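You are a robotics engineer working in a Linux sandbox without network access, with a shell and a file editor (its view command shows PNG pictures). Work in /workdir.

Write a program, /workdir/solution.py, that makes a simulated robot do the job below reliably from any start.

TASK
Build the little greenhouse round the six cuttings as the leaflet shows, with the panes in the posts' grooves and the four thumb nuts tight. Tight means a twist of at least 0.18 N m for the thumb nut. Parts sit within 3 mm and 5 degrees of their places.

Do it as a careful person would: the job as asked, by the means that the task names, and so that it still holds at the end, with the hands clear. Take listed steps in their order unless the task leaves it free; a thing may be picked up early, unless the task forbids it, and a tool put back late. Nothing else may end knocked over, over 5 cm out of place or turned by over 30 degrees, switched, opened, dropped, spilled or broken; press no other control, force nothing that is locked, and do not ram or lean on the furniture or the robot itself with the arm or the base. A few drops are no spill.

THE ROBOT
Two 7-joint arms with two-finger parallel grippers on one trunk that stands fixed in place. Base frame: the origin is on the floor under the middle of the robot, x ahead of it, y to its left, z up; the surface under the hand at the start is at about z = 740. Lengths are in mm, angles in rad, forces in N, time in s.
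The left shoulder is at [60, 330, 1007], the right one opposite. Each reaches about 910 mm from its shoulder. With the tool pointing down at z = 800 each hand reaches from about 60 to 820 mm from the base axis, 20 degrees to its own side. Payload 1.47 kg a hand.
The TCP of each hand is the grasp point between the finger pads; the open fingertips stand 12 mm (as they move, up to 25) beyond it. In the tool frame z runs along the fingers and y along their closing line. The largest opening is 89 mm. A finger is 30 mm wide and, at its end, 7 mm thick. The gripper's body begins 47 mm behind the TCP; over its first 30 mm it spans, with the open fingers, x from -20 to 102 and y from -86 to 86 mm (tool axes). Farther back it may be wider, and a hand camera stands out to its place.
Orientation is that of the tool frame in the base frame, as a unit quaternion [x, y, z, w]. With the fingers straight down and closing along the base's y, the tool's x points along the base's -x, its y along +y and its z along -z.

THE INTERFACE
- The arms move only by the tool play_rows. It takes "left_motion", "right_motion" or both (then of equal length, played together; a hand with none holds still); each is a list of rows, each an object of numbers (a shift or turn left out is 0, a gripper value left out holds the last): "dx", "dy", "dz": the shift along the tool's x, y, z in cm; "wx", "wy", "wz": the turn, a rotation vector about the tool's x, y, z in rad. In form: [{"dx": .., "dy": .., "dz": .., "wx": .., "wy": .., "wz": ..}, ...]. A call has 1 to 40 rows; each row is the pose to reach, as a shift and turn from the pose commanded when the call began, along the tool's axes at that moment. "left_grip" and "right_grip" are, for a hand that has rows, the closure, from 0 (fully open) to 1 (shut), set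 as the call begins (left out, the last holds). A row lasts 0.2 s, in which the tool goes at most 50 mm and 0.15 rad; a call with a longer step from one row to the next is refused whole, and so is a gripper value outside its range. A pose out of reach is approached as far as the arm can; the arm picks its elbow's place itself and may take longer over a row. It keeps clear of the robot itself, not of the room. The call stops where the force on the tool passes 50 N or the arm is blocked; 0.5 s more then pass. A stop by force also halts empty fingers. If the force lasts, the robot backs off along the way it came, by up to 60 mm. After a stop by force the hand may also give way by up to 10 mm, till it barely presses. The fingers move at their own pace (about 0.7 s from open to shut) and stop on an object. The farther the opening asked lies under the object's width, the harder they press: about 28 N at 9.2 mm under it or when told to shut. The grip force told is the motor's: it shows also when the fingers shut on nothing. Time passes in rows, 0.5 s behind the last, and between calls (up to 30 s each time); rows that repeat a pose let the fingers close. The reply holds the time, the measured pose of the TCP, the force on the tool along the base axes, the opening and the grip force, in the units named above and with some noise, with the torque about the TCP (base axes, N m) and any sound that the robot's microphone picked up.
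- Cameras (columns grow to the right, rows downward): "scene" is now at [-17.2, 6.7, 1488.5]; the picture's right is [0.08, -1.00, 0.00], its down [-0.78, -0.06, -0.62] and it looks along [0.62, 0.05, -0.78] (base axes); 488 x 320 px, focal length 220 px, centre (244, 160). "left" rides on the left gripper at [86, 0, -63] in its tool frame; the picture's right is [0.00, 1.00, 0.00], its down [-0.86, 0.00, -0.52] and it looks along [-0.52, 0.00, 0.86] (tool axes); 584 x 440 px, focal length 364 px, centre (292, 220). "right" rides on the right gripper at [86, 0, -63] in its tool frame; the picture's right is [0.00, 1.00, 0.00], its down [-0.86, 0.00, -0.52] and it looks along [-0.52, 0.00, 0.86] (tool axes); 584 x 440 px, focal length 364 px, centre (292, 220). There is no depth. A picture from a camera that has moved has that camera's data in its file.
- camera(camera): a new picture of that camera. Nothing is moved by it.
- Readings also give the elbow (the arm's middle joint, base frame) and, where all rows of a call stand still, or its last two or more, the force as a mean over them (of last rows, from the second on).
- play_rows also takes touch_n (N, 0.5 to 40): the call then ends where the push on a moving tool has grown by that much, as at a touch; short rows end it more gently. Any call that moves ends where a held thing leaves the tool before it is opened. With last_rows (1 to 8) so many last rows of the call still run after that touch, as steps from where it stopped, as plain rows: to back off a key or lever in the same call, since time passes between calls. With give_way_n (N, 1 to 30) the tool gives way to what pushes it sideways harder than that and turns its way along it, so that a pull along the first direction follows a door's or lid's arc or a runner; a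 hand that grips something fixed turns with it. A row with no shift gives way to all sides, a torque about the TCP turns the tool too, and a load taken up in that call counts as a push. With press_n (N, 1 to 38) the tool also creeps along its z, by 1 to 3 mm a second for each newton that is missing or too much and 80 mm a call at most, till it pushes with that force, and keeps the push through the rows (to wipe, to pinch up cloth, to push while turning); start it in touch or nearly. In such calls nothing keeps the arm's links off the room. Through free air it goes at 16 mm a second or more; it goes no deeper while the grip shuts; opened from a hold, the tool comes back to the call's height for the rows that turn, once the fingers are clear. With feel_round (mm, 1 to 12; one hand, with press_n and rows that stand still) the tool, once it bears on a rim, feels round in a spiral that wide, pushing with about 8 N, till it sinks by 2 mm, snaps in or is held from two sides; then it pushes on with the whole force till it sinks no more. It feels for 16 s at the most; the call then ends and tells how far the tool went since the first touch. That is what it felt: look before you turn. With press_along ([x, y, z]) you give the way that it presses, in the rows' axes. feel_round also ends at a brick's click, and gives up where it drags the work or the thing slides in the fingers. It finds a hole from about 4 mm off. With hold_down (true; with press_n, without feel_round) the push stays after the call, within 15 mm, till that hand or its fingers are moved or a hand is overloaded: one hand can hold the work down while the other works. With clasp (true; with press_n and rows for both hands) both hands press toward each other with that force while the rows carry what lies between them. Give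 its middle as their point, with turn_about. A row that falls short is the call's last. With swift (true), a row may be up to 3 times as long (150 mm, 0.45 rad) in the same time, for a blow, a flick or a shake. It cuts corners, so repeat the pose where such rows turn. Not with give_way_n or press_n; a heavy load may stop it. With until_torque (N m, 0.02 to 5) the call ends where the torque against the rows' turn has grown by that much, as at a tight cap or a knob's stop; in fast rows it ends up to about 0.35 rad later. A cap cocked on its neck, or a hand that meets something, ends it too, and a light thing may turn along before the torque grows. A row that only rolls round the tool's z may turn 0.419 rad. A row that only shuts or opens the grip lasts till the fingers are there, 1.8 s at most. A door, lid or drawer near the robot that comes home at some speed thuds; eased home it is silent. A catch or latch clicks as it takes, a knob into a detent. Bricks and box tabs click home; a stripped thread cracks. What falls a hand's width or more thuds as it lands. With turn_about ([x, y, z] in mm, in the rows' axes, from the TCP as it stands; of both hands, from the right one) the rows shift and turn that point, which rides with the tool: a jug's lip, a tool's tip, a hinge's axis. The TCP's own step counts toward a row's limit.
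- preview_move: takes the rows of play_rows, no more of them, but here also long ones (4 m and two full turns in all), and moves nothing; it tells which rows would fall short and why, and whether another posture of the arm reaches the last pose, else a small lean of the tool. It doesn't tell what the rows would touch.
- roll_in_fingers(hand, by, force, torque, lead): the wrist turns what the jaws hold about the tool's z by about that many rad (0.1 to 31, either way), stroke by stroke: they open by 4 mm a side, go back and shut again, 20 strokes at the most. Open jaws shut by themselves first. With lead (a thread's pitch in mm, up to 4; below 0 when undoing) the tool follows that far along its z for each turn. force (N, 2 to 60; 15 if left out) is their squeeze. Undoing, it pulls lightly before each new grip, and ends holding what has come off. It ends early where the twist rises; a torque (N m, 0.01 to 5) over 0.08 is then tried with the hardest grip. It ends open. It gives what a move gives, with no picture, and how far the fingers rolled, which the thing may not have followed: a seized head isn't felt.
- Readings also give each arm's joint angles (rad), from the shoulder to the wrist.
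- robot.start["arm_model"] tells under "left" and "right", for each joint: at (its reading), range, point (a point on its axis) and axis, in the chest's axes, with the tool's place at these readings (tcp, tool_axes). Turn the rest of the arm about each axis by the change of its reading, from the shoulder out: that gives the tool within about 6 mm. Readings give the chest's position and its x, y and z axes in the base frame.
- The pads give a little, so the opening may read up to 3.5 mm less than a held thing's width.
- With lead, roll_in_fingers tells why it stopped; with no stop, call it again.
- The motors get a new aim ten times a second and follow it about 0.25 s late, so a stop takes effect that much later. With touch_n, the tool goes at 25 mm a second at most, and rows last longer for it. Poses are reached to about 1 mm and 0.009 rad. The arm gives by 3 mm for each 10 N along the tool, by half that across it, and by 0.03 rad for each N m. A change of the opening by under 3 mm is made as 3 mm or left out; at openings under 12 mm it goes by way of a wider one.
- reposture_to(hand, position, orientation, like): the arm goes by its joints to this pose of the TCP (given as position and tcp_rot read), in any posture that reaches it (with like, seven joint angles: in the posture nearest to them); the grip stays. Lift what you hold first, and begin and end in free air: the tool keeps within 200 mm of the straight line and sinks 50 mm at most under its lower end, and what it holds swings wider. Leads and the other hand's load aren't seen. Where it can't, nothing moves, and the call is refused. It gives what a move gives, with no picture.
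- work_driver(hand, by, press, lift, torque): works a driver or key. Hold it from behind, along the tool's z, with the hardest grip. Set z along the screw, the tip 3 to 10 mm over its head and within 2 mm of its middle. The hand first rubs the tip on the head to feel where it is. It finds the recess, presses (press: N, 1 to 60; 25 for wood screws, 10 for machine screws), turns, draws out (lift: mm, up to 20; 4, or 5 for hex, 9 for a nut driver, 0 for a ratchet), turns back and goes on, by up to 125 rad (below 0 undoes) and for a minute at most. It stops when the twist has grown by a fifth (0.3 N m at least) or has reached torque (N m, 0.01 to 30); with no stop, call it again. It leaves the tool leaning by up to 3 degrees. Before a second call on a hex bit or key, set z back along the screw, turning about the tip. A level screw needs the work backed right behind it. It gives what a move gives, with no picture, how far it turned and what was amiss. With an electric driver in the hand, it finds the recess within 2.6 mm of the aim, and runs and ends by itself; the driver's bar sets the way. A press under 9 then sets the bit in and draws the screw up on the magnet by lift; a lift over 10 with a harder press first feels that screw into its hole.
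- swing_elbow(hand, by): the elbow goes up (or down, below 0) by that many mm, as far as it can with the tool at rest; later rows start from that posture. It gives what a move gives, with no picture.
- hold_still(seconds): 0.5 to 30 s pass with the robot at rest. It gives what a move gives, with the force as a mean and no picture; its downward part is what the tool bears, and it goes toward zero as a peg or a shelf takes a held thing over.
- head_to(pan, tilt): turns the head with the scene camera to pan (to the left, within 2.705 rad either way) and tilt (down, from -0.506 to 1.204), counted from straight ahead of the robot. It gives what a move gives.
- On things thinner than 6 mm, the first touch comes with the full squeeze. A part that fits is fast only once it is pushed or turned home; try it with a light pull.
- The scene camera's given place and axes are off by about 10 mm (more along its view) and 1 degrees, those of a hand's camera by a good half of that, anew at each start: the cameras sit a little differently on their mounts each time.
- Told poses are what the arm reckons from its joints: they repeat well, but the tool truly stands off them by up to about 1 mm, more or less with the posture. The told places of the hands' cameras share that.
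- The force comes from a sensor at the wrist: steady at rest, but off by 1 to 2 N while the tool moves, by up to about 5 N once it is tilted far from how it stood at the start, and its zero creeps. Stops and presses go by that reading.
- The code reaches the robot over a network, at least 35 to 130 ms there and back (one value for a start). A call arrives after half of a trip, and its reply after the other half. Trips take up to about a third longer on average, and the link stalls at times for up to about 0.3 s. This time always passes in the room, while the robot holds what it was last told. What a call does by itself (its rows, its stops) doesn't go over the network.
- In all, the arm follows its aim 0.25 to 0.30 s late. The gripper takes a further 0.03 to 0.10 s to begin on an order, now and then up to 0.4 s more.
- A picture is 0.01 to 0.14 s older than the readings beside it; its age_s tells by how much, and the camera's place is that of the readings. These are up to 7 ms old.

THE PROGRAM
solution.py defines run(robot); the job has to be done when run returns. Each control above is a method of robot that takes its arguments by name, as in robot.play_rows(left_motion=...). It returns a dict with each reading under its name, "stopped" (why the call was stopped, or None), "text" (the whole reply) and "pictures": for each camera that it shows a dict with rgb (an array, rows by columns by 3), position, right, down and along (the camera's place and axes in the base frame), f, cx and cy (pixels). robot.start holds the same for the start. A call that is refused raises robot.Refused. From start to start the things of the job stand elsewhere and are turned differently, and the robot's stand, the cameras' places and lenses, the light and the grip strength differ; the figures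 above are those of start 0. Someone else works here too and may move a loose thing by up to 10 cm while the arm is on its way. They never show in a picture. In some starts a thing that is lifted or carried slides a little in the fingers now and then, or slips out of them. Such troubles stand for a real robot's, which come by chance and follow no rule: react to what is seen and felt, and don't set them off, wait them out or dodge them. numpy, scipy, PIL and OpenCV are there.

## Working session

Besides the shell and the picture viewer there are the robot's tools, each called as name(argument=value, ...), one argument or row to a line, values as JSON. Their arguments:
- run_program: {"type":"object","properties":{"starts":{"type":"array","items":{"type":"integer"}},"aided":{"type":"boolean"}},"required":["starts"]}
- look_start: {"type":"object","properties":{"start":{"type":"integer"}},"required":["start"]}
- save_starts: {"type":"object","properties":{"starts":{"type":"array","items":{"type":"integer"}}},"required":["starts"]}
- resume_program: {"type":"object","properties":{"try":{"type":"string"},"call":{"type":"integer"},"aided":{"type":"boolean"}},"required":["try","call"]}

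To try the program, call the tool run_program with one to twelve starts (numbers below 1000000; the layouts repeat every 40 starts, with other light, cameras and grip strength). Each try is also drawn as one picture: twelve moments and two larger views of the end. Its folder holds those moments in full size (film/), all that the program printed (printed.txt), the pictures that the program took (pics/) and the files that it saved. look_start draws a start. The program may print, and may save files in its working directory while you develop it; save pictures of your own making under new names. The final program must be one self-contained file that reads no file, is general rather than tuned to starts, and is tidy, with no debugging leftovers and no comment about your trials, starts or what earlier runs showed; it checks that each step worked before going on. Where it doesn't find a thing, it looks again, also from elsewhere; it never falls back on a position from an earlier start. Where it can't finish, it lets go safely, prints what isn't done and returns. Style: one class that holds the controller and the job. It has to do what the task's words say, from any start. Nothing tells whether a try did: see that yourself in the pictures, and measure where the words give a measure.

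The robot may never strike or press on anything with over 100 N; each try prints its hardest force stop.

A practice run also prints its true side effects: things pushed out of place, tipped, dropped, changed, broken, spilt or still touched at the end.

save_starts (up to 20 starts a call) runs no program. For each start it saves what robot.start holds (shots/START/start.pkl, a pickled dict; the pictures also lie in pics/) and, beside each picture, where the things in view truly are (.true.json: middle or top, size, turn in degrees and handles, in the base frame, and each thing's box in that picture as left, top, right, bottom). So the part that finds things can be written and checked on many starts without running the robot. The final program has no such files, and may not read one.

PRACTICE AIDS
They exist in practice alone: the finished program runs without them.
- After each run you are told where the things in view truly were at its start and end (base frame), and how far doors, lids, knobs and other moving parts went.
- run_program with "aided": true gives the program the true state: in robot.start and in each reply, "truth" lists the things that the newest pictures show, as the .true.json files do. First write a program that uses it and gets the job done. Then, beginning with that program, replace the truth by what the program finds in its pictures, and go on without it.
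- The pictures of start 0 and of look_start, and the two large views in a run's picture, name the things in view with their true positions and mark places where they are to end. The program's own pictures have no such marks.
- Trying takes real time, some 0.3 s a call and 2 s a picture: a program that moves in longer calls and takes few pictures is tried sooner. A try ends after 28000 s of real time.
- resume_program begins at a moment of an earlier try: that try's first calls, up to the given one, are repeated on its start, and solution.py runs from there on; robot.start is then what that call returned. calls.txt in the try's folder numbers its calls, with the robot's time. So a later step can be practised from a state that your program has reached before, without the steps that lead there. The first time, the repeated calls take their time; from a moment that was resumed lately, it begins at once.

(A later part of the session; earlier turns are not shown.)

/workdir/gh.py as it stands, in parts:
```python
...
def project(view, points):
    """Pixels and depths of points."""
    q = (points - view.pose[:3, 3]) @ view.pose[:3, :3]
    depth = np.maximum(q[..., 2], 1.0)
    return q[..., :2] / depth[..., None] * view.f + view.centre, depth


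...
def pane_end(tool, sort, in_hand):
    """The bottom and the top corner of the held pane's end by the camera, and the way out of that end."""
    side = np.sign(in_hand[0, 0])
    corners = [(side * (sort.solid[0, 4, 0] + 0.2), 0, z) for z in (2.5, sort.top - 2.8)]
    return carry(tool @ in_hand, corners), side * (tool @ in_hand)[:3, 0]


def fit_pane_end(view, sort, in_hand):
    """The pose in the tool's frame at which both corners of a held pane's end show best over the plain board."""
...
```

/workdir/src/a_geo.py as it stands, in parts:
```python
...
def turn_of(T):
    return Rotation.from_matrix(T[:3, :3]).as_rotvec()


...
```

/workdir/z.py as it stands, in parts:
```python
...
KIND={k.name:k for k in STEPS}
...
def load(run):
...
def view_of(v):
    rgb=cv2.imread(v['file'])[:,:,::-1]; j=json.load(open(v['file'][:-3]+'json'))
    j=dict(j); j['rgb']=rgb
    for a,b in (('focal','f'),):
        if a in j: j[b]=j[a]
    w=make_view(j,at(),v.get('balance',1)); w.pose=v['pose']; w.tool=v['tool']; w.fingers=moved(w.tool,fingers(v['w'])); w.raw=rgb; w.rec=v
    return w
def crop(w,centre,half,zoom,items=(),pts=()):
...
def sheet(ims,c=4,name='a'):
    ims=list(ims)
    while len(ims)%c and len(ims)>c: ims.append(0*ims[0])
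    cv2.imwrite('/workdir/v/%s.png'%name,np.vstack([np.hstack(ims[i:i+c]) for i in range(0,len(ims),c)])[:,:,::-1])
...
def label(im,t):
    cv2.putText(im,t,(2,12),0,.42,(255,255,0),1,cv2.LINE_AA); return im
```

run_program(
  starts=[417,420,423,426,429,433,436,438,441,443],
  aided=true,
)

```text
start 417: the program ran to its end; ended at 1743 s after 654 calls; force stops 0; side effects: none; picture: runs/057_start417/film.png
truly, at the start (base frame, mm): cocoon cutting middle [502.0, -66.0, 791.0], turned -27.0 degrees; cocoon cutting middle [772.0, -51.0, 791.0], turned 99.0 degrees; cocoon cutting middle [492.0, -304.0, 791.0], turned -153.0 degrees; cocoon cutting middle [683.0, -297.0, 791.0], turned -2.0 degrees; cocoon cutting middle [613.0, -73.0, 791.0], turned -153.0 degrees; cocoon cutting middle [867.0, -163.0, 791.0], turned 121.0 degrees; corner post middle [530.0, 520.0, 799.0], turned 0.0 degrees; corner post middle [530.0, 458.0, 799.0], turned -180.0 degrees; corner post middle [530.0, 396.0, 799.0], turned -90.0 degrees; corner post middle [530.0, 334.0, 799.0], turned 90.0 degrees; long pane middle [785.0, -185.0, 796.0], turned -90.0 degrees; long pane middle [740.0, -185.0, 796.0], turned -90.0 degrees; short pane middle [695.0, -185.0, 796.0], turned -90.0 degrees; short pane middle [650.0, -185.0, 796.0], turned -90.0 degrees; greenhouse roof middle [708.0, 510.0, 765.0], turned -16.0 degrees; thumb nut middle [681.0, 312.0, 755.0], turned -34.0 degrees
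truly, at the end (base frame, mm): cocoon cutting middle [696.0, 114.0, 805.0], turned 0.0 degrees; cocoon cutting middle [697.0, 55.0, 805.0], turned -90.0 degrees; cocoon cutting middle [635.0, 114.0, 805.0], turned 180.0 degrees; cocoon cutting middle [633.0, 171.0, 805.0], turned 0.0 degrees; cocoon cutting middle [633.0, 56.0, 805.0], turned 180.0 degrees; cocoon cutting middle [696.0, 171.0, 805.0], turned 0.0 degrees; corner post middle [590.0, 11.0, 816.0], turned 0.0 degrees; corner post middle [740.0, 217.0, 816.0], turned -180.0 degrees; corner post middle [590.0, 218.0, 816.0], turned -89.0 degrees; long pane middle [741.0, 115.0, 818.0], turned -90.0 degrees; long pane middle [590.0, 114.0, 818.0], turned -90.0 degrees; short pane middle [665.0, 217.0, 818.0], turned 179.0 degrees; short pane middle [665.0, 12.0, 818.0], turned 180.0 degrees; greenhouse roof middle [665.0, 114.0, 882.0], turned -90.0 degrees; thumb nut middle [740.0, 217.0, 882.0], turned -79.0 degrees; thumb nut middle [590.0, 11.0, 882.0], turned 87.0 degrees
Setback: a cutting is not where it was
ok
calls 654

start 420: the program ran to its end; ended at 3952 s after 1562 calls; force stops 0; side effects: none; picture: runs/057_start420/film.png
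truly, at the start (base frame, mm): cocoon cutting middle [424.0, -66.0, 791.0], turned 130.0 degrees; cocoon cutting middle [380.0, -396.0, 791.0], turned -75.0 degrees; cocoon cutting middle [458.0, -565.0, 785.0], turned 51.0 degrees; cocoon cutting middle [768.0, -355.0, 791.0], turned -70.0 degrees; cocoon cutting middle [435.0, -262.0, 791.0], turned 17.0 degrees; cocoon cutting middle [461.0, -385.0, 791.0], turned 106.0 degrees; corner post middle [430.0, 320.0, 799.0], turned 0.0 degrees; corner post middle [430.0, 258.0, 799.0], turned -180.0 degrees; corner post middle [430.0, 196.0, 799.0], turned -90.0 degrees; corner post middle [430.0, 134.0, 799.0], turned 90.0 degrees; long pane middle [685.0, -385.0, 796.0], turned -90.0 degrees; long pane middle [640.0, -385.0, 796.0], turned -90.0 degrees; short pane middle [595.0, -385.0, 796.0], turned -90.0 degrees; short pane middle [550.0, -385.0, 796.0], turned -90.0 degrees; greenhouse roof middle [585.0, 300.0, 765.0], turned 89.0 degrees; thumb nut middle [373.0, -225.0, 755.0], turned -70.0 degrees
truly, at the end (base frame, mm): cocoon cutting middle [534.0, -86.0, 805.0], turned -180.0 degrees; cocoon cutting middle [597.0, -142.0, 805.0], turned 0.0 degrees; cocoon cutting middle [596.0, -26.0, 805.0], turned 90.0 degrees; cocoon cutting middle [866.0, -370.0, 772.0], turned -77.0 degrees; cocoon cutting middle [596.0, -85.0, 805.0], turned 0.0 degrees; cocoon cutting middle [533.0, -26.0, 805.0], turned -180.0 degrees; corner post middle [430.0, 320.0, 799.0], turned 0.0 degrees; corner post middle [430.0, 258.0, 799.0], turned -180.0 degrees; corner post middle [430.0, 196.0, 799.0], turned -90.0 degrees; corner post middle [430.0, 134.0, 799.0], turned 90.0 degrees; long pane middle [685.0, -385.0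, 796.0], turned -90.0 degrees; long pane middle [640.0, -385.0, 796.0], turned -90.0 degrees; short pane middle [595.0, -385.0, 796.0], turned -90.0 degrees; short pane middle [550.0, -385.0, 796.0], turned -90.0 degrees; greenhouse roof middle [585.0, 300.0, 765.0], turned 89.0 degrees; thumb nut middle [373.0, -225.0, 755.0], turned -70.0 degrees
Setback: a cutting slipped out
Setback: the work makes no headway
FAILED Setback('the work makes no headway')
calls 1562

start 423: the program ran to its end; ended at 1774 s after 672 calls; force stops 0; side effects: none; picture: runs/057_start423/film.png
truly, at the start (base frame, mm): cocoon cutting middle [381.0, -441.0, 791.0], turned 76.0 degrees; cocoon cutting middle [465.0, -543.0, 773.0], turned -5.0 degrees; cocoon cutting middle [378.0, -372.0, 791.0], turned 108.0 degrees; cocoon cutting middle [503.0, -272.0, 791.0], turned -65.0 degrees; cocoon cutting middle [483.0, -340.0, 791.0], turned -90.0 degrees; cocoon cutting middle [372.0, -181.0, 791.0], turned -14.0 degrees; corner post middle [430.0, 370.0, 799.0], turned 0.0 degrees; corner post middle [430.0, 308.0, 799.0], turned -180.0 degrees; corner post middle [430.0, 246.0, 799.0], turned -90.0 degrees; corner post middle [430.0, 184.0, 799.0], turned 90.0 degrees; long pane middle [685.0, -335.0, 796.0], turned -90.0 degrees; long pane middle [640.0, -335.0, 796.0], turned -90.0 degrees; short pane middle [595.0, -335.0, 796.0], turned -90.0 degrees; short pane middle [550.0, -335.0, 796.0], turned -90.0 degrees; greenhouse roof middle [585.0, 326.0, 765.0], turned 75.0 degrees; thumb nut middle [476.0, 120.0, 755.0], turned -95.0 degrees
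truly, at the end (base frame, mm): cocoon cutting middle [532.0, -92.0, 805.0], turned 180.0 degrees; cocoon cutting middle [596.0, -93.0, 805.0], turned -1.0 degrees; cocoon cutting middle [533.0, 24.0, 805.0], turned 180.0 degrees; cocoon cutting middle [534.0, -35.0, 805.0], turned 0.0 degrees; cocoon cutting middle [596.0, 24.0, 805.0], turned 0.0 degrees; corner post middle [489.0, -137.0, 816.0], turned 0.0 degrees; corner post middle [490.0, 69.0, 816.0], turned -90.0 degrees; long pane middle [641.0, -34.0, 818.0], turned 90.0 degrees; long pane middle [489.0, -33.0, 818.0], turned 90.0 degrees; short pane middle [566.0, -137.0, 818.0], turned 0.0 degrees; greenhouse roof middle [566.0, -34.0, 882.0], turned 90.0 degrees; thumb nut middle [489.0, -137.0, 882.0], turned 124.0 degrees; thumb nut middle [490.0, 69.0, 882.0], turned 61.0 degrees; tube end middle [395.0, -619.0, 755.0], turned 48.0 degrees; drip tube middle [417.0, -744.0, 752.0]; drip tube middle [505.0, -744.0, 752.0]
Setback: a thumb nut is not where it was
ok
calls 672

start 426: the program ran to its end; ended at 1836 s after 732 calls; force stops 0; side effects: none; picture: runs/057_start426/film.png
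truly, at the start (base frame, mm): cocoon cutting middle [582.0, -65.0, 791.0], turned -176.0 degrees; cocoon cutting middle [424.0, -21.0, 791.0], turned 180.0 degrees; cocoon cutting middle [521.0, -362.0, 782.0], turned -161.0 degrees; cocoon cutting middle [388.0, -164.0, 791.0], turned 99.0 degrees; cocoon cutting middle [388.0, -261.0, 791.0], turned 128.0 degrees; cocoon cutting middle [781.0, -169.0, 791.0], turned -38.0 degrees; corner post middle [430.0, 520.0, 799.0], turned 0.0 degrees; corner post middle [430.0, 458.0, 799.0], turned -180.0 degrees; corner post middle [430.0, 396.0, 799.0], turned -90.0 degrees; corner post middle [430.0, 334.0, 799.0], turned 90.0 degrees; long pane middle [685.0, -185.0, 796.0], turned -90.0 degrees; long pane middle [640.0, -185.0, 796.0], turned -90.0 degrees; short pane middle [595.0, -185.0, 796.0], turned -90.0 degrees; short pane middle [550.0, -185.0, 796.0], turned -90.0 degrees; greenhouse roof middle [601.0, 491.0, 765.0], turned -127.0 degrees; thumb nut middle [351.0, 157.0, 748.0], turned 21.0 degrees
truly, at the end (base frame, mm): cocoon cutting middle [534.0, 57.0, 805.0], turned 179.0 degrees; cocoon cutting middle [533.0, 174.0, 805.0], turned -90.0 degrees; cocoon cutting middle [597.0, 58.0, 805.0], turned -90.0 degrees; cocoon cutting middle [596.0, 116.0, 805.0], turned 180.0 degrees; cocoon cutting middle [535.0, 116.0, 805.0], turned 180.0 degrees; cocoon cutting middle [596.0, 173.0, 805.0], turned 90.0 degrees; corner post middle [490.0, 13.0, 816.0], turned -1.0 degrees; corner post middle [641.0, 219.0, 816.0], turned 180.0 degrees; corner post middle [491.0, 219.0, 816.0], turned -90.0 degrees; long pane middle [641.0, 116.0, 818.0], turned 90.0 degrees; long pane middle [490.0, 116.0, 818.0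], turned -90.0 degrees; short pane middle [566.0, 219.0, 818.0], turned 0.0 degrees; short pane middle [565.0, 12.0, 818.0], turned 179.0 degrees; greenhouse roof middle [565.0, 117.0, 882.0], turned -90.0 degrees; thumb nut middle [491.0, 219.0, 882.0], turned 45.0 degrees; thumb nut middle [641.0, 218.0, 882.0], turned 61.0 degrees
Setback: a post slipped out
Setback: a thumb nut slipped out
Setback: a thumb nut slipped out
ok
calls 732

start 429: the program ran to its end; ended at 1637 s after 630 calls; force stops 0; side effects: none; picture: runs/057_start429/film.png
truly, at the start (base frame, mm): cocoon cutting middle [494.0, 1.0, 791.0], turned 145.0 degrees; cocoon cutting middle [486.0, -289.0, 791.0], turned 55.0 degrees; cocoon cutting middle [698.0, -457.0, 791.0], turned 178.0 degrees; cocoon cutting middle [575.0, -231.0, 791.0], turned 99.0 degrees; cocoon cutting middle [879.0, -299.0, 791.0], turned -34.0 degrees; cocoon cutting middle [597.0, -463.0, 791.0], turned -55.0 degrees; corner post middle [530.0, 370.0, 799.0], turned 0.0 degrees; corner post middle [530.0, 308.0, 799.0], turned -180.0 degrees; corner post middle [530.0, 246.0, 799.0], turned -90.0 degrees; corner post middle [530.0, 184.0, 799.0], turned 90.0 degrees; long pane middle [785.0, -335.0, 796.0], turned -90.0 degrees; long pane middle [740.0, -335.0, 796.0], turned -90.0 degrees; short pane middle [695.0, -335.0, 796.0], turned -90.0 degrees; short pane middle [650.0, -335.0, 796.0], turned -90.0 degrees; greenhouse roof middle [695.0, 265.0, 765.0], turned -90.0 degrees; thumb nut middle [451.0, -117.0, 750.0], turned -163.0 degrees
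truly, at the end (base frame, mm): cocoon cutting middle [636.0, -35.0, 805.0], turned -180.0 degrees; cocoon cutting middle [698.0, -92.0, 805.0], turned -180.0 degrees; cocoon cutting middle [697.0, 23.0, 805.0], turned 0.0 degrees; cocoon cutting middle [635.0, -93.0, 805.0], turned 90.0 degrees; cocoon cutting middle [633.0, 24.0, 805.0], turned 0.0 degrees; corner post middle [591.0, 68.0, 816.0], turned -90.0 degrees; corner post middle [591.0, -137.0, 816.0], turned 0.0 degrees; long pane middle [741.0, -35.0, 818.0], turned 90.0 degrees; long pane middle [591.0, -35.0, 818.0], turned 90.0 degrees; short pane middle [666.0, -137.0, 818.0], turned 0.0 degrees; greenhouse roof middle [666.0, -34.0, 882.0], turned -90.0 degrees; thumb nut middle [591.0, -138.0, 882.0], turned -70.0 degrees; thumb nut middle [590.0, 68.0, 882.0], turned 163.0 degrees; tube end middle [495.0, -619.0, 755.0], turned 48.0 degrees
ok
calls 630

start 433: the program ran to its end; ended at 1669 s after 620 calls; force stops 0; side effects: none; picture: runs/057_start433/film.png
truly, at the start (base frame, mm): cocoon cutting middle [462.0, -230.0, 791.0], turned 38.0 degrees; cocoon cutting middle [429.0, -465.0, 785.0], turned 30.0 degrees; cocoon cutting middle [391.0, -274.0, 791.0], turned -98.0 degrees; cocoon cutting middle [592.0, -166.0, 791.0], turned 68.0 degrees; cocoon cutting middle [494.0, -463.0, 785.0], turned -124.0 degrees; cocoon cutting middle [516.0, -154.0, 791.0], turned 166.0 degrees; corner post middle [430.0, 420.0, 799.0], turned 0.0 degrees; corner post middle [430.0, 358.0, 799.0], turned -180.0 degrees; corner post middle [430.0, 296.0, 799.0], turned -90.0 degrees; corner post middle [430.0, 234.0, 799.0], turned 90.0 degrees; long pane middle [685.0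, -285.0, 796.0], turned -90.0 degrees; long pane middle [640.0, -285.0, 796.0], turned -90.0 degrees; short pane middle [595.0, -285.0, 796.0], turned -90.0 degrees; short pane middle [550.0, -285.0, 796.0], turned -90.0 degrees; greenhouse roof middle [638.0, 400.0, 765.0], turned 53.0 degrees; thumb nut middle [388.0, 304.0, 755.0], turned 157.0 degrees
truly, at the end (base frame, mm): cocoon cutting middle [597.0, 15.0, 805.0], turned 0.0 degrees; cocoon cutting middle [596.0, 73.0, 805.0], turned 90.0 degrees; cocoon cutting middle [535.0, 15.0, 805.0], turned 0.0 degrees; cocoon cutting middle [534.0, 73.0, 805.0], turned -180.0 degrees; cocoon cutting middle [596.0, -42.0, 805.0], turned 180.0 degrees; cocoon cutting middle [534.0, -43.0, 805.0], turned 90.0 degrees; corner post middle [492.0, -88.0, 816.0], turned 0.0 degrees; corner post middle [641.0, 118.0, 816.0], turned -179.0 degrees; corner post middle [490.0, 118.0, 816.0], turned -90.0 degrees; long pane middle [642.0, 15.0, 818.0], turned 90.0 degrees; long pane middle [491.0, 15.0, 818.0], turned -90.0 degrees; short pane middle [567.0, 118.0, 818.0], turned 180.0 degrees; greenhouse roof middle [565.0, 16.0, 882.0], turned 90.0 degrees; thumb nut middle [491.0, 118.0, 882.0], turned 145.0 degrees; thumb nut middle [641.0, 119.0, 882.0], turned 118.0 degrees; thumb nut middle [491.0, -88.0, 882.0], turned 121.0 degrees
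ok
calls 620

start 436: the program ran to its end; ended at 1773 s after 621 calls; force stops 0; side effects: none; picture: runs/057_start436/film.png
truly, at the start (base frame, mm): cocoon cutting middle [404.0, -443.0, 763.0], turned 178.0 degrees; cocoon cutting middle [541.0, -132.0, 791.0], turned 1.0 degrees; cocoon cutting middle [379.0, -195.0, 791.0], turned 169.0 degrees; cocoon cutting middle [379.0, -85.0, 791.0], turned -137.0 degrees; cocoon cutting middle [739.0, -306.0, 791.0], turned -163.0 degrees; cocoon cutting middle [488.0, -442.0, 763.0], turned 90.0 degrees; corner post middle [430.0, 470.0, 799.0], turned 0.0 degrees; corner post middle [430.0, 408.0, 799.0], turned -180.0 degrees; corner post middle [430.0, 346.0, 799.0], turned -90.0 degrees; corner post middle [430.0, 284.0, 799.0], turned 90.0 degrees; long pane middle [685.0, -235.0, 796.0], turned -90.0 degrees; long pane middle [640.0, -235.0, 796.0], turned -90.0 degrees; short pane middle [595.0, -235.0, 796.0], turned -90.0 degrees; short pane middle [550.0, -235.0, 796.0], turned -90.0 degrees; greenhouse roof middle [616.0, 451.0, 765.0], turned 49.0 degrees; thumb nut middle [658.0, 259.0, 755.0], turned -22.0 degrees
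truly, at the end (base frame, mm): cocoon cutting middle [596.0, 7.0, 805.0], turned 0.0 degrees; cocoon cutting middle [533.0, 7.0, 805.0], turned 0.0 degrees; cocoon cutting middle [596.0, 122.0, 805.0], turned -180.0 degrees; cocoon cutting middle [535.0, 65.0, 805.0], turned 180.0 degrees; cocoon cutting middle [534.0, 124.0, 805.0], turned -90.0 degrees; corner post middle [490.0, -38.0, 816.0], turned 1.0 degrees; corner post middle [490.0, 168.0, 816.0], turned -90.0 degrees; long pane middle [641.0, 65.0, 818.0], turned 90.0 degrees; long pane middle [490.0, 65.0, 818.0], turned -90.0 degrees; greenhouse roof middle [566.0, 66.0, 882.0], turned 90.0 degrees; thumb nut middle [490.0, 168.0, 882.0], turned -114.0 degrees; thumb nut middle [490.0, -38.0, 882.0], turned 92.0 degrees; tube end middle [395.0, -519.0, 755.0], turned 48.0 degrees; drip tube middle [417.0, -644.0, 752.0]; drip tube middle [505.0, -644.0, 752.0]
ok
calls 621

start 438: the program ran to its end; ended at 2099 s after 845 calls; force stops 0; side effects: none; picture: runs/057_start438/film.png
truly, at the start (base frame, mm): cocoon cutting middle [393.0, -245.0, 791.0], turned -70.0 degrees; cocoon cutting middle [372.0, -355.0, 791.0], turned 27.0 degrees; cocoon cutting middle [405.0, -425.0, 791.0], turned 90.0 degrees; cocoon cutting middle [481.0, -221.0, 791.0], turned 67.0 degrees; cocoon cutting middle [468.0, -320.0, 791.0], turned 69.0 degrees; cocoon cutting middle [532.0, -474.0, 791.0], turned 42.0 degrees; corner post middle [430.0, 370.0, 799.0], turned 0.0 degrees; corner post middle [430.0, 308.0, 799.0], turned -180.0 degrees; corner post middle [430.0, 246.0, 799.0], turned -90.0 degrees; corner post middle [430.0, 184.0, 799.0], turned 90.0 degrees; long pane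 middle [685.0, -335.0, 796.0], turned -90.0 degrees; long pane middle [640.0, -335.0, 796.0], turned -90.0 degrees; short pane middle [595.0, -335.0, 796.0], turned -90.0 degrees; short pane middle [550.0, -335.0, 796.0], turned -90.0 degrees; greenhouse roof middle [649.0, 335.0, 765.0], turned 38.0 degrees; thumb nut middle [486.0, 152.0, 755.0], turned 29.0 degrees
truly, at the end (base frame, mm): cocoon cutting middle [597.0, -35.0, 805.0], turned 0.0 degrees; cocoon cutting middle [596.0, -93.0, 805.0], turned 90.0 degrees; cocoon cutting middle [595.0, 23.0, 805.0], turned -180.0 degrees; cocoon cutting middle [532.0, -94.0, 805.0], turned 90.0 degrees; cocoon cutting middle [532.0, 23.0, 805.0], turned -180.0 degrees; cocoon cutting middle [533.0, -35.0, 805.0], turned 90.0 degrees; corner post middle [489.0, -139.0, 816.0], turned 0.0 degrees; corner post middle [490.0, 68.0, 816.0], turned -90.0 degrees; long pane middle [640.0, -35.0, 818.0], turned 90.0 degrees; long pane middle [490.0, -37.0, 818.0], turned 90.0 degrees; short pane middle [565.0, 68.0, 818.0], turned 0.0 degrees; short pane middle [565.0, -139.0, 818.0], turned 0.0 degrees; greenhouse roof middle [565.0, -36.0, 882.0], turned 90.0 degrees; thumb nut middle [639.0, 68.0, 882.0], turned -20.0 degrees; thumb nut middle [489.0, 68.0, 882.0], turned 37.0 degrees; thumb nut middle [490.0, -138.0, 882.0], turned 160.0 degrees
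Setback: a thumb nut is not where it was
Setback: a thumb nut is not where it was
ok
calls 845

start 441: the program ran to its end; ended at 1880 s after 732 calls; force stops 0; side effects: none; picture: runs/057_start441/film.png
truly, at the start (base frame, mm): cocoon cutting middle [556.0, -28.0, 791.0], turned 178.0 degrees; cocoon cutting middle [556.0, -329.0, 791.0], turned -105.0 degrees; cocoon cutting middle [721.0, -412.0, 791.0], turned 66.0 degrees; cocoon cutting middle [529.0, -484.0, 763.0], turned -94.0 degrees; cocoon cutting middle [640.0, -413.0, 791.0], turned -66.0 degrees; cocoon cutting middle [716.0, -160.0, 791.0], turned -36.0 degrees; corner post middle [580.0, 420.0, 799.0], turned 0.0 degrees; corner post middle [580.0, 358.0, 799.0], turned -180.0 degrees; corner post middle [580.0, 296.0, 799.0], turned -90.0 degrees; corner post middle [580.0, 234.0, 799.0], turned 90.0 degrees; long pane middle [835.0, -285.0, 796.0], turned -90.0 degrees; long pane middle [790.0, -285.0, 796.0], turned -90.0 degrees; short pane middle [745.0, -285.0, 796.0], turned -90.0 degrees; short pane middle [700.0, -285.0, 796.0], turned -90.0 degrees; greenhouse roof middle [757.0, 371.0, 765.0], turned 82.0 degrees; thumb nut middle [592.0, 150.0, 755.0], turned 94.0 degrees
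truly, at the end (base frame, mm): cocoon cutting middle [687.0, 14.0, 805.0], turned 180.0 degrees; cocoon cutting middle [684.0, 73.0, 805.0], turned 0.0 degrees; cocoon cutting middle [748.0, -43.0, 805.0], turned -90.0 degrees; cocoon cutting middle [747.0, 72.0, 805.0], turned 90.0 degrees; cocoon cutting middle [748.0, 14.0, 805.0], turned -90.0 degrees; cocoon cutting middle [685.0, -43.0, 805.0], turned 0.0 degrees; corner post middle [641.0, -89.0, 816.0], turned 0.0 degrees; corner post middle [642.0, 118.0, 816.0], turned -90.0 degrees; long pane middle [792.0, 14.0, 818.0], turned -90.0 degrees; long pane middle [641.0, 16.0, 818.0], turned 90.0 degrees; short pane middle [716.0, 116.0, 818.0], turned 179.0 degrees; short pane middle [716.0, -89.0, 818.0], turned 180.0 degrees; greenhouse roof middle [716.0, 15.0, 882.0], turned 90.0 degrees; thumb nut middle [792.0, 116.0, 882.0], turned 144.0 degrees; thumb nut middle [642.0, 117.0, 882.0], turned -63.0 degrees; thumb nut middle [641.0, -89.0, 882.0], turned -103.0 degrees
Setback: a cutting is not where it was
Setback: a thumb nut is not where it was
ok
calls 732

start 443: the program ran to its end; ended at 3623 s after 1563 calls; force stops 0; side effects: none; picture: runs/057_start443/film.png
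truly, at the start (base frame, mm): cocoon cutting middle [546.0, -219.0, 791.0], turned 6.0 degrees; cocoon cutting middle [569.0, -318.0, 791.0], turned -103.0 degrees; cocoon cutting middle [739.0, -399.0, 791.0], turned 53.0 degrees; cocoon cutting middle [678.0, -179.0, 791.0], turned -9.0 degrees; cocoon cutting middle [541.0, -486.0, 763.0], turned 94.0 degrees; cocoon cutting middle [636.0, -288.0, 791.0], turned -83.0 degrees; corner post middle [580.0, 420.0, 799.0], turned 0.0 degrees; corner post middle [580.0, 358.0, 799.0], turned -180.0 degrees; corner post middle [580.0, 296.0, 799.0], turned -90.0 degrees; corner post middle [580.0, 234.0, 799.0], turned 90.0 degrees; long pane middle [835.0, -285.0, 796.0], turned -90.0 degrees; long pane middle [790.0, -285.0, 796.0], turned -90.0 degrees; short pane middle [745.0, -285.0, 796.0], turned -90.0 degrees; short pane middle [700.0, -285.0, 796.0], turned -90.0 degrees; greenhouse roof middle [733.0, 244.0, 765.0], turned -1.0 degrees; thumb nut middle [503.0, -82.0, 751.0], turned 101.0 degrees
truly, at the end (base frame, mm): cocoon cutting middle [747.0, 14.0, 805.0], turned 0.0 degrees; cocoon cutting middle [687.0, 15.0, 805.0], turned -90.0 degrees; cocoon cutting middle [748.0, -43.0, 805.0], turned 90.0 degrees; cocoon cutting middle [684.0, -43.0, 805.0], turned 90.0 degrees; cocoon cutting middle [748.0, 72.0, 805.0], turned -90.0 degrees; cocoon cutting middle [684.0, 72.0, 805.0], turned 0.0 degrees; corner post middle [641.0, -89.0, 816.0], turned -1.0 degrees; corner post middle [641.0, 117.0, 816.0], turned -90.0 degrees; long pane middle [791.0, 13.0, 818.0], turned -90.0 degrees; long pane middle [641.0, 13.0, 818.0], turned 90.0 degrees; short pane middle [716.0, 117.0, 818.0], turned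 -180.0 degrees; short pane middle [717.0, -90.0, 818.0], turned -180.0 degrees; greenhouse roof middle [716.0, 13.0, 882.0], turned 90.0 degrees; thumb nut middle [641.0, -89.0, 882.0], turned -180.0 degrees; thumb nut middle [642.0, 117.0, 882.0], turned 104.0 degrees; thumb nut middle [791.0, -90.0, 882.0], turned 25.0 degrees
Setback: a cutting is not where it was
Setback: a long pane has shifted in the fingers
Setback: a long pane has shifted in the fingers
Setback: a long pane has shifted in the fingers
Setback: a long pane has shifted in the fingers
Setback: a long pane has shifted in the fingers
Setback: a long pane has shifted in the fingers
Setback: a long pane has shifted in the fingers
Setback: a long pane has shifted in the fingers
Setback: a long pane has shifted in the fingers
Setback: a long pane has shifted in the fingers
Setback: a long pane has shifted in the fingers
Setback: a long pane has shifted in the fingers
Setback: a long pane has shifted in the fingers
Setback: a long pane has shifted in the fingers
ok
calls 1563
```

```bash
cd /workdir; grep -E "SLIP|TRUE|SETBACK|move |add |drawn|study|drag" runs/057_start420/log.txt | cut -c1-200 | sed -n '1,60p'
```

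```text
49 80s  add roof True [19.44 385.7 0.11] 0.11 err [-0.2 -0.6 0.1] yaw -0 tilt 0/0
49 80s  add post True [-135.57 344.35 0.02] 0.05 err [-0.3 0. 0.] yaw 0 tilt 0/0
49 80s  add post True [-135.66 282.26 0.1] 0.02 err [-0.4 -0. 0.1] yaw 1 tilt 0/0
49 80s  add post True [-135.65 406.25 0.02] 0.02 err [-0.3 -0. 0.] yaw 0 tilt 0/0
49 80s  add post False [-135.62 282.28 0.13] 0.03 err [-0.3 -0. 0.1] yaw -89 tilt 0/0
49 80s  add post False [-135.66 406.28 0.02] 0.01 err [-0.3 -0. 0.] yaw -90 tilt 0/0
49 80s  add post False [-135.67 406.28 0.01] 0.01 err [-0.4 -0. 0.] yaw 90 tilt 0/0
49 80s  add post False [-135.68 282.2 0.08] 0.03 err [-0.4 -0.1 0.1] yaw 91 tilt 0/0
49 80s  add post False [-135.6 344.32 0.01] 0.03 err [-0.3 0. 0.] yaw -90 tilt 0/0
49 80s  add post False [-135.55 344.35 0.03] 0.06 err [-0.3 0. 0.] yaw 90 tilt 0/0
49 80s  add post True [-135.45 219.75 -1.31] 0.15 err [-0.1 -0.7 -1.3] yaw 1 tilt 0/0
49 80s  add long pane True [119.37 -298.79 -1.18] 0.10 err [-0.3 -0.2 -1.2] yaw -0 tilt 0/0
49 80s  add long pane True [74.81 -299.47 -1.22] 0.26 err [-0.1 -0.7 -1.2] yaw -0 tilt 0/0
49 80s  add short pane True [29.74 -299.3 -1.05] 0.20 err [-0.1 -0.6 -1.] yaw -0 tilt 0/0
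49 80s  add short pane True [-15.57 -298.93 -0.79] 0.10 err [-0.3 -0.3 -0.8] yaw -0 tilt 0/0
49 80s  add cutting True [-185.2 -310.65 0.28] 0.03 err [0.1 -0.9 0.3] yaw 1 tilt 0/0
49 80s  add cutting True [-104.57 -299.8 0.01] 0.03 err [-0.2 -1.1 0.] yaw -1 tilt 0/0
49 80s  add cutting True [202.04 -269.98 -0.26] 0.01 err [-0.6 -1.3 -0.3] yaw -1 tilt 0/0
49 80s  add cutting True [-130.37 -176.68 0.06] 0.01 err [-0.1 -1. 0.1] yaw 1 tilt 0/0
49 80s  add cutting True [-141.51 19.48 -0.17] 0.02 err [-0.2 -0.8 -0.2] yaw -0 tilt 0/0
49 80s  add thumb nut True [-82.95 -237.69 -0.58] 0.00 err far
49 80s  add thumb nut True [26.4 -158.82 -0.55] 0.02 err far
49 80s  add thumb nut True [-156.94 -51.26 -0.36] 0.01 err far
49 80s  add thumb nut True [-192.73 -139.56 -0.31] 0.01 err [-0.4 -0.9 0.2] yaw -0 tilt 0/0
60 112s  study cutting 5 [-96.71 -467. 15.84] 0.63 0.38
60 112s  add cutting True [-99.79 -469.52 -4.23] 17.25 err [-0.2 -0.6 -0.1] yaw 0 tilt 17/18
60 112s move cutting right seat lean 0 0.84 0.00 [-130.37 -176.68 0.06] 0.01 [31. -0.04 14.]
81 148s move cutting left seat lean 0 0.85 0.00 [-141.46 18.86 0.5] 0.02 [-31. 0.02 14.68]
101 179s move cutting right seat lean 5 1.00 0.00 [-103.71 -301.06 -0.18] 0.03 [-30.95 58.03 13.81]
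121 212s move cutting right seat lean -10 1.28 0.00 [-185.19 -310.66 1.12] 0.03 [30.97 -58.02 14.85]
140 239s move cutting right seat lean 15 5.56 0.90 [201.79 -269.99 0.82] 0.01 [31.11 57.94 15.08]
149 255s SLIP cutting [753.36 -335.29 894.33] since 5.00 from [768.38 -355.9 748.76]
149 255s SETBACK a cutting slipped out
155 264s TRUE [([819.0, -340.0, 772.0], -77.0, 83)]
177 304s  study cutting 5 [62.14 -419.02 112.63] 0.08 -0.51
188 326s  study cutting 5 [228.14 -263.02 38.63] 0.55 0.73
188 326s  add cutting True [213.54 -264.26 18.38] 83.09 err [0.3 -0.8 -0.4] yaw 1 tilt 83/83
188 326s move cutting right park 0 lean -15 1.67 0.00 [-99.69 -469.55 -3.44] 17.25 [-105.08 -407.5 0.79]
202 353s move cutting right seat lean 0 2.21 0.90 [-103.61 -408.32 0.66] 0.06 [31.07 57.96 14.79]
225 429s  drawn [-25. -43.3 0.] [795.7 -349.7 817.7] [-23.2 -41.9 0.1] 29.97 [1.6, 1.1, 4.3]
233 442s TRUE [([799.0, -382.0, 772.0], -77.0, 83)]
255 483s  study cutting 5 [212.41 -301.64 38.76] 0.61 0.75
255 483s  add cutting True [193.4 -306.53 18.74] 83.04 err [0.3 -1.1 -0.1] yaw 2 tilt 83/83
258 524s  drawn [25. 0. 0.] [784.3 -388.5 816.7] [25.8 0.9 0.2] 11.82 [-1.5, 0.7, 4.5]
264 534s TRUE [([824.0, -381.0, 772.0], -77.0, 83)]
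286 576s  study cutting 5 [236.56 -302.55 38.71] 0.59 0.78
286 576s  add cutting True [218.58 -306.02 18.48] 83.20 err [0.4 -1.7 -0.4] yaw 2 tilt 83/83
289 617s  drawn [25. 0. 0.] [802.9 -387.9 817.3] [25.5 0.8 -0.3] 24.01 [-1.3, 0.7, 4.5]
295 628s TRUE [([852.0, -381.0, 772.0], -77.0, 83)]
317 669s  study cutting 5 [265.57 -302.12 38.64] 0.65 0.80
317 669s  add cutting True [245.97 -305.76 18.38] 83.22 err [-0.3 -1.2 -0.5] yaw 3 tilt 83/83
320 709s  drawn [25. 0. 0.] [829.6 -387.2 817.3] [25.6 -0.4 -0.1] 23.65 [-1.6, 0.4, 4.7]
326 720s TRUE [([878.0, -380.0, 772.0], -77.0, 83)]
350 769s  study cutting 5 [286.9 -303.83 38.73] 0.52 0.82
350 769s  add cutting True [272.35 -305.44 18.62] 83.22 err [0.2 -1.7 -0.3] yaw 4 tilt 83/83
353 810s  drawn [-24.15 6.47 0.] [857. -386.8 817.6] [-22.5 6. -0.2] 23.90 [1.3, 0.1, 3.6]
359 820s TRUE [([857.0, -374.0, 772.0], -77.0, 83)]
381 862s  study cutting 5 [270.15 -294.78 38.74] 0.60 0.77
381 862s  add cutting True [251.26 -299.12 18.54] 83.19 err [0.2 -1.6 -0.4] yaw 0 tilt 83/83
384 902s  drawn [-25. 0. 0.] [836.2 -380.9 817.5] [-23. 0.8 -0.2] 24.01 [1.1, 0.3, 4.1]
```

```bash
cd /workdir; grep -nE "SLIP|TRUE|SETBACK|move |squared|probe|enter|end " runs/057_start443/log.txt | cut -c1-170 | awk -F: '$1>0' | sed -n '18,90p'
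```

```text
214:272 489s  enter None 6.30 [0.3, -0.2, -0.4]
220:277 495s move thumb nut left park 0 lean -10 10.33 3.00 [-75.11 144.66 1.72] 0.02 [95.74 371.47 1.33]
233:295 531s move thumb nut left park 0 lean 5 18.15 2.50 [-112.09 -98.36 -1.11] 49.56 [-51.94 -226.21 1.33]
246:313 574s move post left seat lean 0 0.85 0.00 [-40.35 404.09 1.34] 0.07 [-75.2 -102.85 18.33]
260:329 602s  enter None 7.53 [0.2, -0.1, -0.3]
265:334 614s move post left seat lean 0 0.84 0.00 [-41.29 279.63 -0.95] 0.07 [-74.86 103.1 16.09]
279:350 637s  enter None 7.07 [0.6, -0.1, -0.4]
286:357 652s move post left seat lean 0 0.84 0.00 [-39.58 341.02 2.15] 0.11 [74.56 103.32 19.32]
297:371 674s  enter None 7.09 [0.2, 0.0, -0.3]
307:381 695s move post right seat lean 20 2.79 0.00 [-39.3 217.16 0.47] 0.18 [75.78 -102.43 17.52]
318:396 724s  enter None 8.21 [1.3, -0.8, -0.3]
332:409 753s move short pane right seat lean 0 1.01 0.00 [80.66 -301.73 0.7] 0.13 [1.35 -102.99 22.84]
339:425 779s  end 20 -40 -50 0 0.9024497 [0. -0. -1.] -0.00
340:426 782s  probe 0 0 0 5000
349:439 798s  enter free
354:447 810s move short pane right seat lean 15 2.22 0.33 [125.07 -301.52 0.95] 0.11 [-1.3 102.99 22.91]
361:461 831s  end 60 -240 -100 0 0.9143675 [0.13 0. -0.48] -0.20
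363:462 837s  probe 0 0 0 5000
372:476 854s  enter free
377:482 865s move long pane right seat lean -5 3.52 1.73 [170.71 -301.64 1.16] 0.23 [-74.99 -0.91 22.97]
384:498 894s  end 140 -240 -100 0 0.9684391 [-1.58 -0. -0.87] -4.80
386:499 900s  probe 0 0 0 5000
391:501 902s SETBACK a long pane has shifted in the fingers
394:504 915s  squared 60 -225 0 0.85
399:516 938s TRUE [([700.0, -284.0, 796.0], 90.0, 0)]
403:539 984s move long pane right seat lean 0 1.75 0.73 [80.44 -300.9 -0.54] 0.00 [-74.99 -0.97 21.46]
410:556 1014s  end 100 -240 -100 0 0.934487 [-1. -0. -1.] -4.40
412:557 1020s  probe 0 0 0 5000
417:559 1022s SETBACK a long pane has shifted in the fingers
420:562 1037s  squared 60 -225 0 -0.41
426:576 1065s TRUE [([700.0, -283.0, 796.0], 90.0, 0)]
431:600 1114s move long pane right seat lean 0 1.75 0.73 [80.55 -299.99 -0.37] 0.00 [-74.99 -0.96 21.63]
438:618 1145s  end 100 -240 -100 0 0.8872097 [-0.5 -0. -1.] -4.60
440:619 1151s  probe 0 0 0 5000
445:621 1154s SETBACK a long pane has shifted in the fingers
448:624 1168s  squared 60 -240 0 0.11
454:638 1196s TRUE [([700.0, -283.0, 796.0], 90.0, 0)]
458:661 1243s move long pane right seat lean 0 1.75 0.73 [80.37 -300.15 -0.55] 0.00 [-74.99 -0.99 21.45]
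465:678 1272s  end 100 -240 -100 0 0.92723715 [-1. -0. -0.] -4.20
467:679 1278s  probe 0 0 0 5000
472:681 1280s SETBACK a long pane has shifted in the fingers
475:684 1294s  squared 60 -225 0 0.26
481:698 1322s TRUE [([700.0, -284.0, 796.0], 90.0, 0)]
486:722 1370s move long pane right seat lean 0 1.75 0.73 [80.44 -300.66 -0.61] 0.00 [-74.99 -0.97 21.39]
493:740 1401s  end 100 -240 -100 0 0.9619594 [-0.5 -0. -0.5] -4.40
495:741 1407s  probe 0 0 0 5000
500:743 1409s SETBACK a long pane has shifted in the fingers
503:746 1424s  squared 60 -240 0 0.67
508:758 1447s TRUE [([700.0, -284.0, 796.0], 90.0, 0)]
512:781 1493s move long pane right seat lean 0 1.75 0.73 [80.36 -301. -0.43] 0.00 [-74.99 -0.99 21.57]
519:799 1525s  end 100 -240 -100 0 0.8918873 [-1. -0. -1.] -4.60
521:800 1531s  probe 0 0 0 5000
526:802 1533s SETBACK a long pane has shifted in the fingers
529:805 1546s  squared 90 -225 0 0.48
534:817 1569s TRUE [([700.0, -284.0, 796.0], 90.0, 0)]
539:841 1617s move long pane right seat lean 0 1.75 0.73 [80.34 -301.06 -0.33] 0.00 [-74.99 -0.97 21.67]
546:858 1648s  end 100 -240 -100 0 0.9693959 [-1.5 -0. -0.5] -4.60
548:859 1654s  probe 0 0 0 5000
553:861 1656s SETBACK a long pane has shifted in the fingers
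556:864 1670s  squared 60 -225 0 -0.44
562:878 1698s TRUE [([700.0, -284.0, 796.0], 90.0, 0)]
566:901 1745s move long pane right seat lean 0 1.76 0.73 [80.57 -300.75 -0.3] 0.00 [-74.99 -0.98 21.7]
573:918 1776s  end 100 -240 -100 0 0.9493446 [-0.5 -0. -1.] -4.40
575:919 1782s  probe 0 0 0 5000
580:921 1784s SETBACK a long pane has shifted in the fingers
583:924 1798s  squared 75 -225 0 0.28
589:938 1826s TRUE [([700.0, -283.0, 796.0], 90.0, 0)]
594:962 1874s move long pane right seat lean 0 1.75 0.73 [80.79 -299.97 -0.16] 0.00 [-74.99 -0.95 21.84]
601:979 1905s  end 100 -240 -100 0 0.9120547 [-1. -0. -1.] -4.00
603:980 1911s  probe 0 0 0 5000
608:982 1913s SETBACK a long pane has shifted in the fingers
611:985 1927s  squared 60 -225 0 -0.59
617:999 1956s TRUE [([701.0, -283.0, 796.0], 90.0, 1)]
```

```bash
cd /workdir; cat m.py; sed -n 378,392p runs/057_start443/log.txt | cut -c1-200; grep -n "def fit_pane_end" -B22 -A32 src/c_sight.py; grep -nE "end [-0-9]" runs/057_start*/log.txt | awk '{print $1, $NF, $(NF-4)}' | sed 's/runs.057_start//; s/.log.txt:[0-9]*//' | tr '\n' ';'
```

```text
import sys,glob,cv2,numpy as np
run=glob.glob('/workdir/runs/%03d_*%s'%(int(sys.argv[1].split(':')[0]),sys.argv[1].split(':')[1] if ':' in sys.argv[1] else ''))[0]; ims=[]
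for a in sys.argv[2:]:
    f=(sorted(glob.glob(run+'/o%03d_*.jpg'%int(a[1:]))) if a[0]=='o' else [])or sorted(glob.glob(run+'/pics/%03d_*.png'%int(a.lstrip('o'))))
    if not f: f=[min(glob.glob(run+'/o*.jpg'),key=lambda p:abs(int(p.split('/')[-1][1:].split('_')[0])-int(a[1:])))] if a[0]=='o' else [min(glob.glob(run+'/pics/*.png'),key=lambda p:abs(int(p.split('/')[-1].split('_')[0])-int(a)))]
    im=cv2.imread(f[0]); im=cv2.resize(im,(584,440)); cv2.putText(im,a,(4,16),0,.55,(0,255,255),2); ims.append(im)
c=3 if len(ims)!=4 else 2
while len(ims)%c and len(ims)>c: ims.append(0*ims[0])
cv2.imwrite('/workdir/v/a.png',np.vstack([np.hstack(ims[i:i+c]) for i in range(0,len(ims),c)]))
484 869s  base 0.67 [0.11 0.48 0.14] [621.07 16.66 748.17] 0.67
489 877s  measure long pane 0.66 0.68 False [-0.92 -0.17 -0.] err [0.6 -0.5 0.2] yaw -0 tilt 0/0
492 881s  measure long pane 0.67 0.69 False [-0.02 0.07 -0.19] err [0.7 -0.4 -0.] yaw 0 tilt 0/0
494 883s  shut 3.60 [0.17 0.06 -1.11] [-2.2, 0.0, 1.0]
495 883s  route low 33 harm 61 [58 58 57 45 36 36 35 37 46 47 48]
498 894s  grip long pane 0.63 [-0. 0.11 0.] [-0.09 -0. 0.01]
498 894s  end 140 -240 -100 0 0.9684391 [-1.58 -0. -0.87] -4.80
498 894s  route low 17 harm 138 [64 119 146 146 146 156]
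499 900s  probe 0 0 0 5000
500 900s  base 0.66 [0.18 -0.2 -0.07] [621.25 16.46 748.1] 0.65
500 900s  groove 0.69 [-0.78 -0.19 0.03]
500 900s  groove 0.80 [-0.38 -0.13 -0.14]
500 900s  off [0.37 0.77 126.61] [0.03 0.12 0.07]
501 902s SETBACK a long pane has shifted in the fingers
501 902s  route low 19 harm 132 [156 146 136 136 138 104 40]
125-    """Whether a part that is off its place by this pose counts as seated."""
126-    return norm(off[:3, 3]) < 2.8 and np.degrees(norm(turn_of(off))) < 4
127-
128-
129-def fit_held(view, sort, in_hand, slack):
130-    """The pose in the tool's frame at which a held part shows best, if it has slid or turned or not."""
131-    edges, fits = carried(in_hand, sort.edges), []
132-    down = -view.tool[2, :3]
133-    for drop, turn in itertools.product(range(0, sort.slide, 4) if slack[2] > 1 else (0,), (0, 5, -5) if slack[4] > 2 else (0,)):
134-        start = view.tool @ at(*(drop * down)) @ rot('y', turn)
135-        T, support = fit([view], edges, start, slack, solid(), (8, 5, 3, 2), view.tool)
136-        fits.append((support * (0.93 - 0.003 * drop if drop or turn else 1), inv(view.tool) @ T @ in_hand))
137-    return max(fits, key=lambda found: found[0])[::-1]
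138-
139-
140-def pane_end(tool, sort, in_hand):
141-    """The bottom and the top corner of the held pane's end by the camera, and the way out of that end."""
142-    side = np.sign(in_hand[0, 0])
143-    corners = [(side * (sort.solid[0, 4, 0] + 0.2), 0, z) for z in (2.5, sort.top - 2.8)]
144-    return carry(tool @ in_hand, corners), side * (tool @ in_hand)[:3, 0]
145-
146-
147:def fit_pane_end(view, sort, in_hand):
148-    """The pose in the tool's frame at which both corners of a held pane's end show best over the plain board."""
149-    corners, out = pane_end(at(), sort, in_hand)
150-    patch = np.array([along * out + across * in_hand[:3, 1] for along in (0.25, 0.5, 0.75, 1) for across in (-0.7, 0, 0.7)])
151-    points = np.array([corner + way * size * patch for corner, size in zip(corners, (2.0, 1.0)) for way in (-1, 1)])
152-    slides = np.array(list(itertools.product(np.arange(-3.5, 3.6, 0.5), np.arange(-1, 9.1, 0.5), np.arange(-9, 9.1, 0.2))))
153-    turns = Rotation.from_euler('y', slides[:, 2:], degrees=True).as_matrix()
154-    shifts = slides[:, :1] * out - slides[:, 1:2] * in_hand[:3, 2]
155-    pixels = project(view, carry(view.tool, points.reshape(-1, 3) @ turns.transpose(0, 2, 1) + shifts[:, None]))[0]
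156-    shades = sample(np.log(view.image[..., :2].sum(2) + 16), pixels).reshape(len(slides), 2, 2, -1).mean(3)
157-    steps = (shades[..., 0] - shades[..., 1]) * in_frame(view, pixels, 1).all(1)[:, None]
158-    steps = steps / np.maximum(steps.max(0), 0.03)
159-    best = np.argmax(steps.sum(1) - 0.02 * ((slides / (1.3, 4, 2.5)) ** 2).sum(1) - 0.2 * (slides[:, 1] > 1))
160-    return at(*shifts[best]) @ rot('y', slides[best, 2]) @ in_hand, steps[best].min()
161-
162-
163-def chroma(image):
164-    """Log ratios of red to green and of green to blue."""
165-    logs = np.log(image + 8.0)
166-    return logs[..., 0] - logs[..., 1], logs[..., 1] - logs[..., 2]
167-
168-
169-def white_balance(views, base):
170-    """Gains for red, green and blue that give the board round the base its own colour."""
171-    points = carry(base, [(x, y, 0) for x in range(-180, 140, 10) for y in range(-220, 221, 10) if abs(y) > 140 or x < -110])
172-    colours = []
173-    for view in views:
174-        pixels = project(view, points)[0]
175-        colours.append(sample(view.image, pixels[None])[0, in_frame(view, pixels)])
176-    red, yellow = np.median(chroma(np.vstack(colours)), axis=1) - BOARD_CHROMA
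177-    return np.exp(1.08 * np.array([-red, 0, yellow], np.float32))
178-
179-
417:370 -2.80 0.8131535;417:438 -1.60 0.75960356;423:354 0.20 0.93792164;423:392 -0.00 0.9636948;423:433 -0.00 0.933878;423:473 0.20 0.9552354;426:344 -0.00 0.949082;426:383 -0.20 0.91091275;426:421 2.20 0.9526798;426:463 0.20 0.92871606;429:341 -0.40 0.97212166;429:377 -0.20 0.7177804;429:416 -0.00 0.9760234;429:456 -0.20 0.96490145;433:327 -0.40 0.9787162;433:364 -0.00 0.96249676;433:401 0.20 0.9900849;433:440 -0.20 0.97628874;436:363 -0.20 0.91728055;436:398 -0.20 0.9492977;436:436 -0.20 0.92516625;436:473 -0.40 0.92323196;438:503 -0.20 0.9518711;438:539 -0.20 0.9758611;438:580 -0.60 0.9791202;438:621 0.20 0.9595037;441:419 0.20 0.9471054;441:454 -2.60 0.7270177;441:491 2.00 0.9379395;443:425 -0.00 0.9024497;443:461 -0.20 0.9143675;443:498 -4.80 0.9684391;443:556 -4.40 0.934487;443:618 -4.60 0.8872097;443:678 -4.20 0.92723715;443:740 -4.40 0.9619594;443:799 -4.60 0.8918873;443:858 -4.60 0.9693959;443:918 -4.40 0.9493446;443:979 -4.00 0.9120547;443:1041 -4.40 0.88597697;443:1102 -4.20 0.9129013;443:1164 -4.40 0.97433954;443:1225 -4.60 0.89571434;443:1287 -4.40 0.93732303;443:1348 -0.60 0.8714727;
```

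```bash
cd /workdir; cat z.py; ls runs/057_start443/pics | sed -n 1,400p | tr '\n' ' ' | cut -c1-300
```

```text
import sys,glob,cv2,numpy as np,pickle,json
from types import SimpleNamespace
import gh
from gh import *
KIND={k.name:k for k in STEPS}
def rundir(run):
    a,b=(run.split(':')+[''])[:2]; return glob.glob('/workdir/runs/%03d_*%s'%(int(a),b))[0]
def load(run):
    d=rundir(run); V=[]
    with open(d+'/views.pkl','rb') as f:
        while True:
            try: V.append(pickle.load(f))
            except EOFError: break
    P=sorted(p for p in glob.glob(d+'/pics/*.png') if 'scene' not in p and not p.split('/')[-1].startswith('000'))
    P=sorted(P,key=lambda p:int(p.split('/')[-1].split('_')[0]))[-len(V):]
    for v,p in zip(V,P): v['file']=p
    return {v['n']:v for v in V}
def view_of(v):
    rgb=cv2.imread(v['file'])[:,:,::-1]; j=json.load(open(v['file'][:-3]+'json'))
    j=dict(j); j['rgb']=rgb
    for a,b in (('focal','f'),):
        if a in j: j[b]=j[a]
    w=make_view(j,at(),v.get('balance',1)); w.pose=v['pose']; w.tool=v['tool']; w.fingers=moved(w.tool,fingers(v['w'])); w.raw=rgb; w.rec=v
    return w
def crop(w,centre,half,zoom,items=(),pts=()):
    cx,cy=np.round(centre).astype(int); hx,hy=half
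    im=cv2.warpAffine(np.ascontiguousarray(w.raw),np.array([[zoom,0,(hx-cx+0.5)*zoom-0.5],[0,zoom,(hy-cy+0.5)*zoom-0.5]],float),(2*hx*zoom,2*hy*zoom),flags=cv2.INTER_CUBIC)
    allp=[(p,(0,255,0)) for p in pts]
    for edges,T in items:
        P,_,_,s=facing(w.pose[:3,3],edges,T); allp+=[(p,(255,0,0)) for p in P[s]]
    for p,c in allp:
        u=(project(w,np.array(p,float))[0]-[cx-hx,cy-hy]+0.5)*zoom-0.5
        if abs(u).max()<3000: cv2.circle(im,tuple(np.round(u*16).astype(int).tolist()),20,c,-1,cv2.LINE_AA,4)
    return im
def sheet(ims,c=4,name='a'):
    ims=list(ims)
    while len(ims)%c and len(ims)>c: ims.append(0*ims[0])
    cv2.imwrite('/workdir/v/%s.png'%name,np.vstack([np.hstack(ims[i:i+c]) for i in range(0,len(ims),c)])[:,:,::-1])
def studies(pat):
    for f in sorted(glob.glob('/workdir/runs/%s/study*.pkl'%pat)):
        name,place,views,truth,blockers=pickle.load(open(f,'rb'))
        for w in views:
            w.image=w.image.astype(np.float32); w.slopes=slopes(w.image); w.raw=np.clip(w.image,0,255).astype('u1')
        yield SimpleNamespace(file=f,tag=f.split('start')[1].replace('/study',':')[:-4],sort=KIND[name],place=place,views=views,truth=truth,blockers=blockers)
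def truth_of(s,T):
    c=carry(T,[0,0,{'cutting':42,'roof':16}.get(s.sort.name,s.sort.top/2)]); near=[t for t in s.truth if s.sort.name in t['name'] and norm(c-t['centre'])<40]
    return '%s t%d/%d'%(np.round(c-near[0]['centre'],1),tilt_of(T),near[0]['tilt']) if near else 't%d z%d'%(tilt_of(T),c[2])
def label(im,t):
    cv2.putText(im,t,(2,12),0,.42,(255,255,0),1,cv2.LINE_AA); return im
000_left.json 000_left.png 000_right.json 000_right.png 000_scene.json 000_scene.png 009_scene.json 009_scene.png 011_left.json 011_left.png 014_left.json 014_left.png 016_left.json 016_left.png 019_left.json 019_left.png 021_left.json 021_left.png 024_left.json 024_left.png 026_left.json 026_left.p
```

```bash
cd /workdir; cat > t35.py <<'EOF'
from z import *
ims=[]
for run,ns in (('57:443',(498,556,1348)),('57:417',(370,438)),('57:441',(454,491)),('57:426',(421,))):
    V=load(run)
    for n in ns:
        w=view_of(V[n]); name,ih=V[n]['held']; k=KIND[name]
        T,s=fit_pane_end(w,k,ih)
        c0,_=pane_end(w.tool,k,ih); c1,_=pane_end(w.tool,k,T)
        u=project(w,c0)[0]
        ims.append(label(crop(w,u[0],(30,30),6,pts=[c0[0],c1[0]]),'%s %d bottom %.1f'%(run,n,np.degrees(turn_of(T@inv(ih)))[1])))
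        ims.append(label(crop(w,u[1],(30,30),6,pts=[c0[1],c1[1]]),'top'))
sheet(ims,4)
EOF
python3 t35.py
```

```text
(no output)
```

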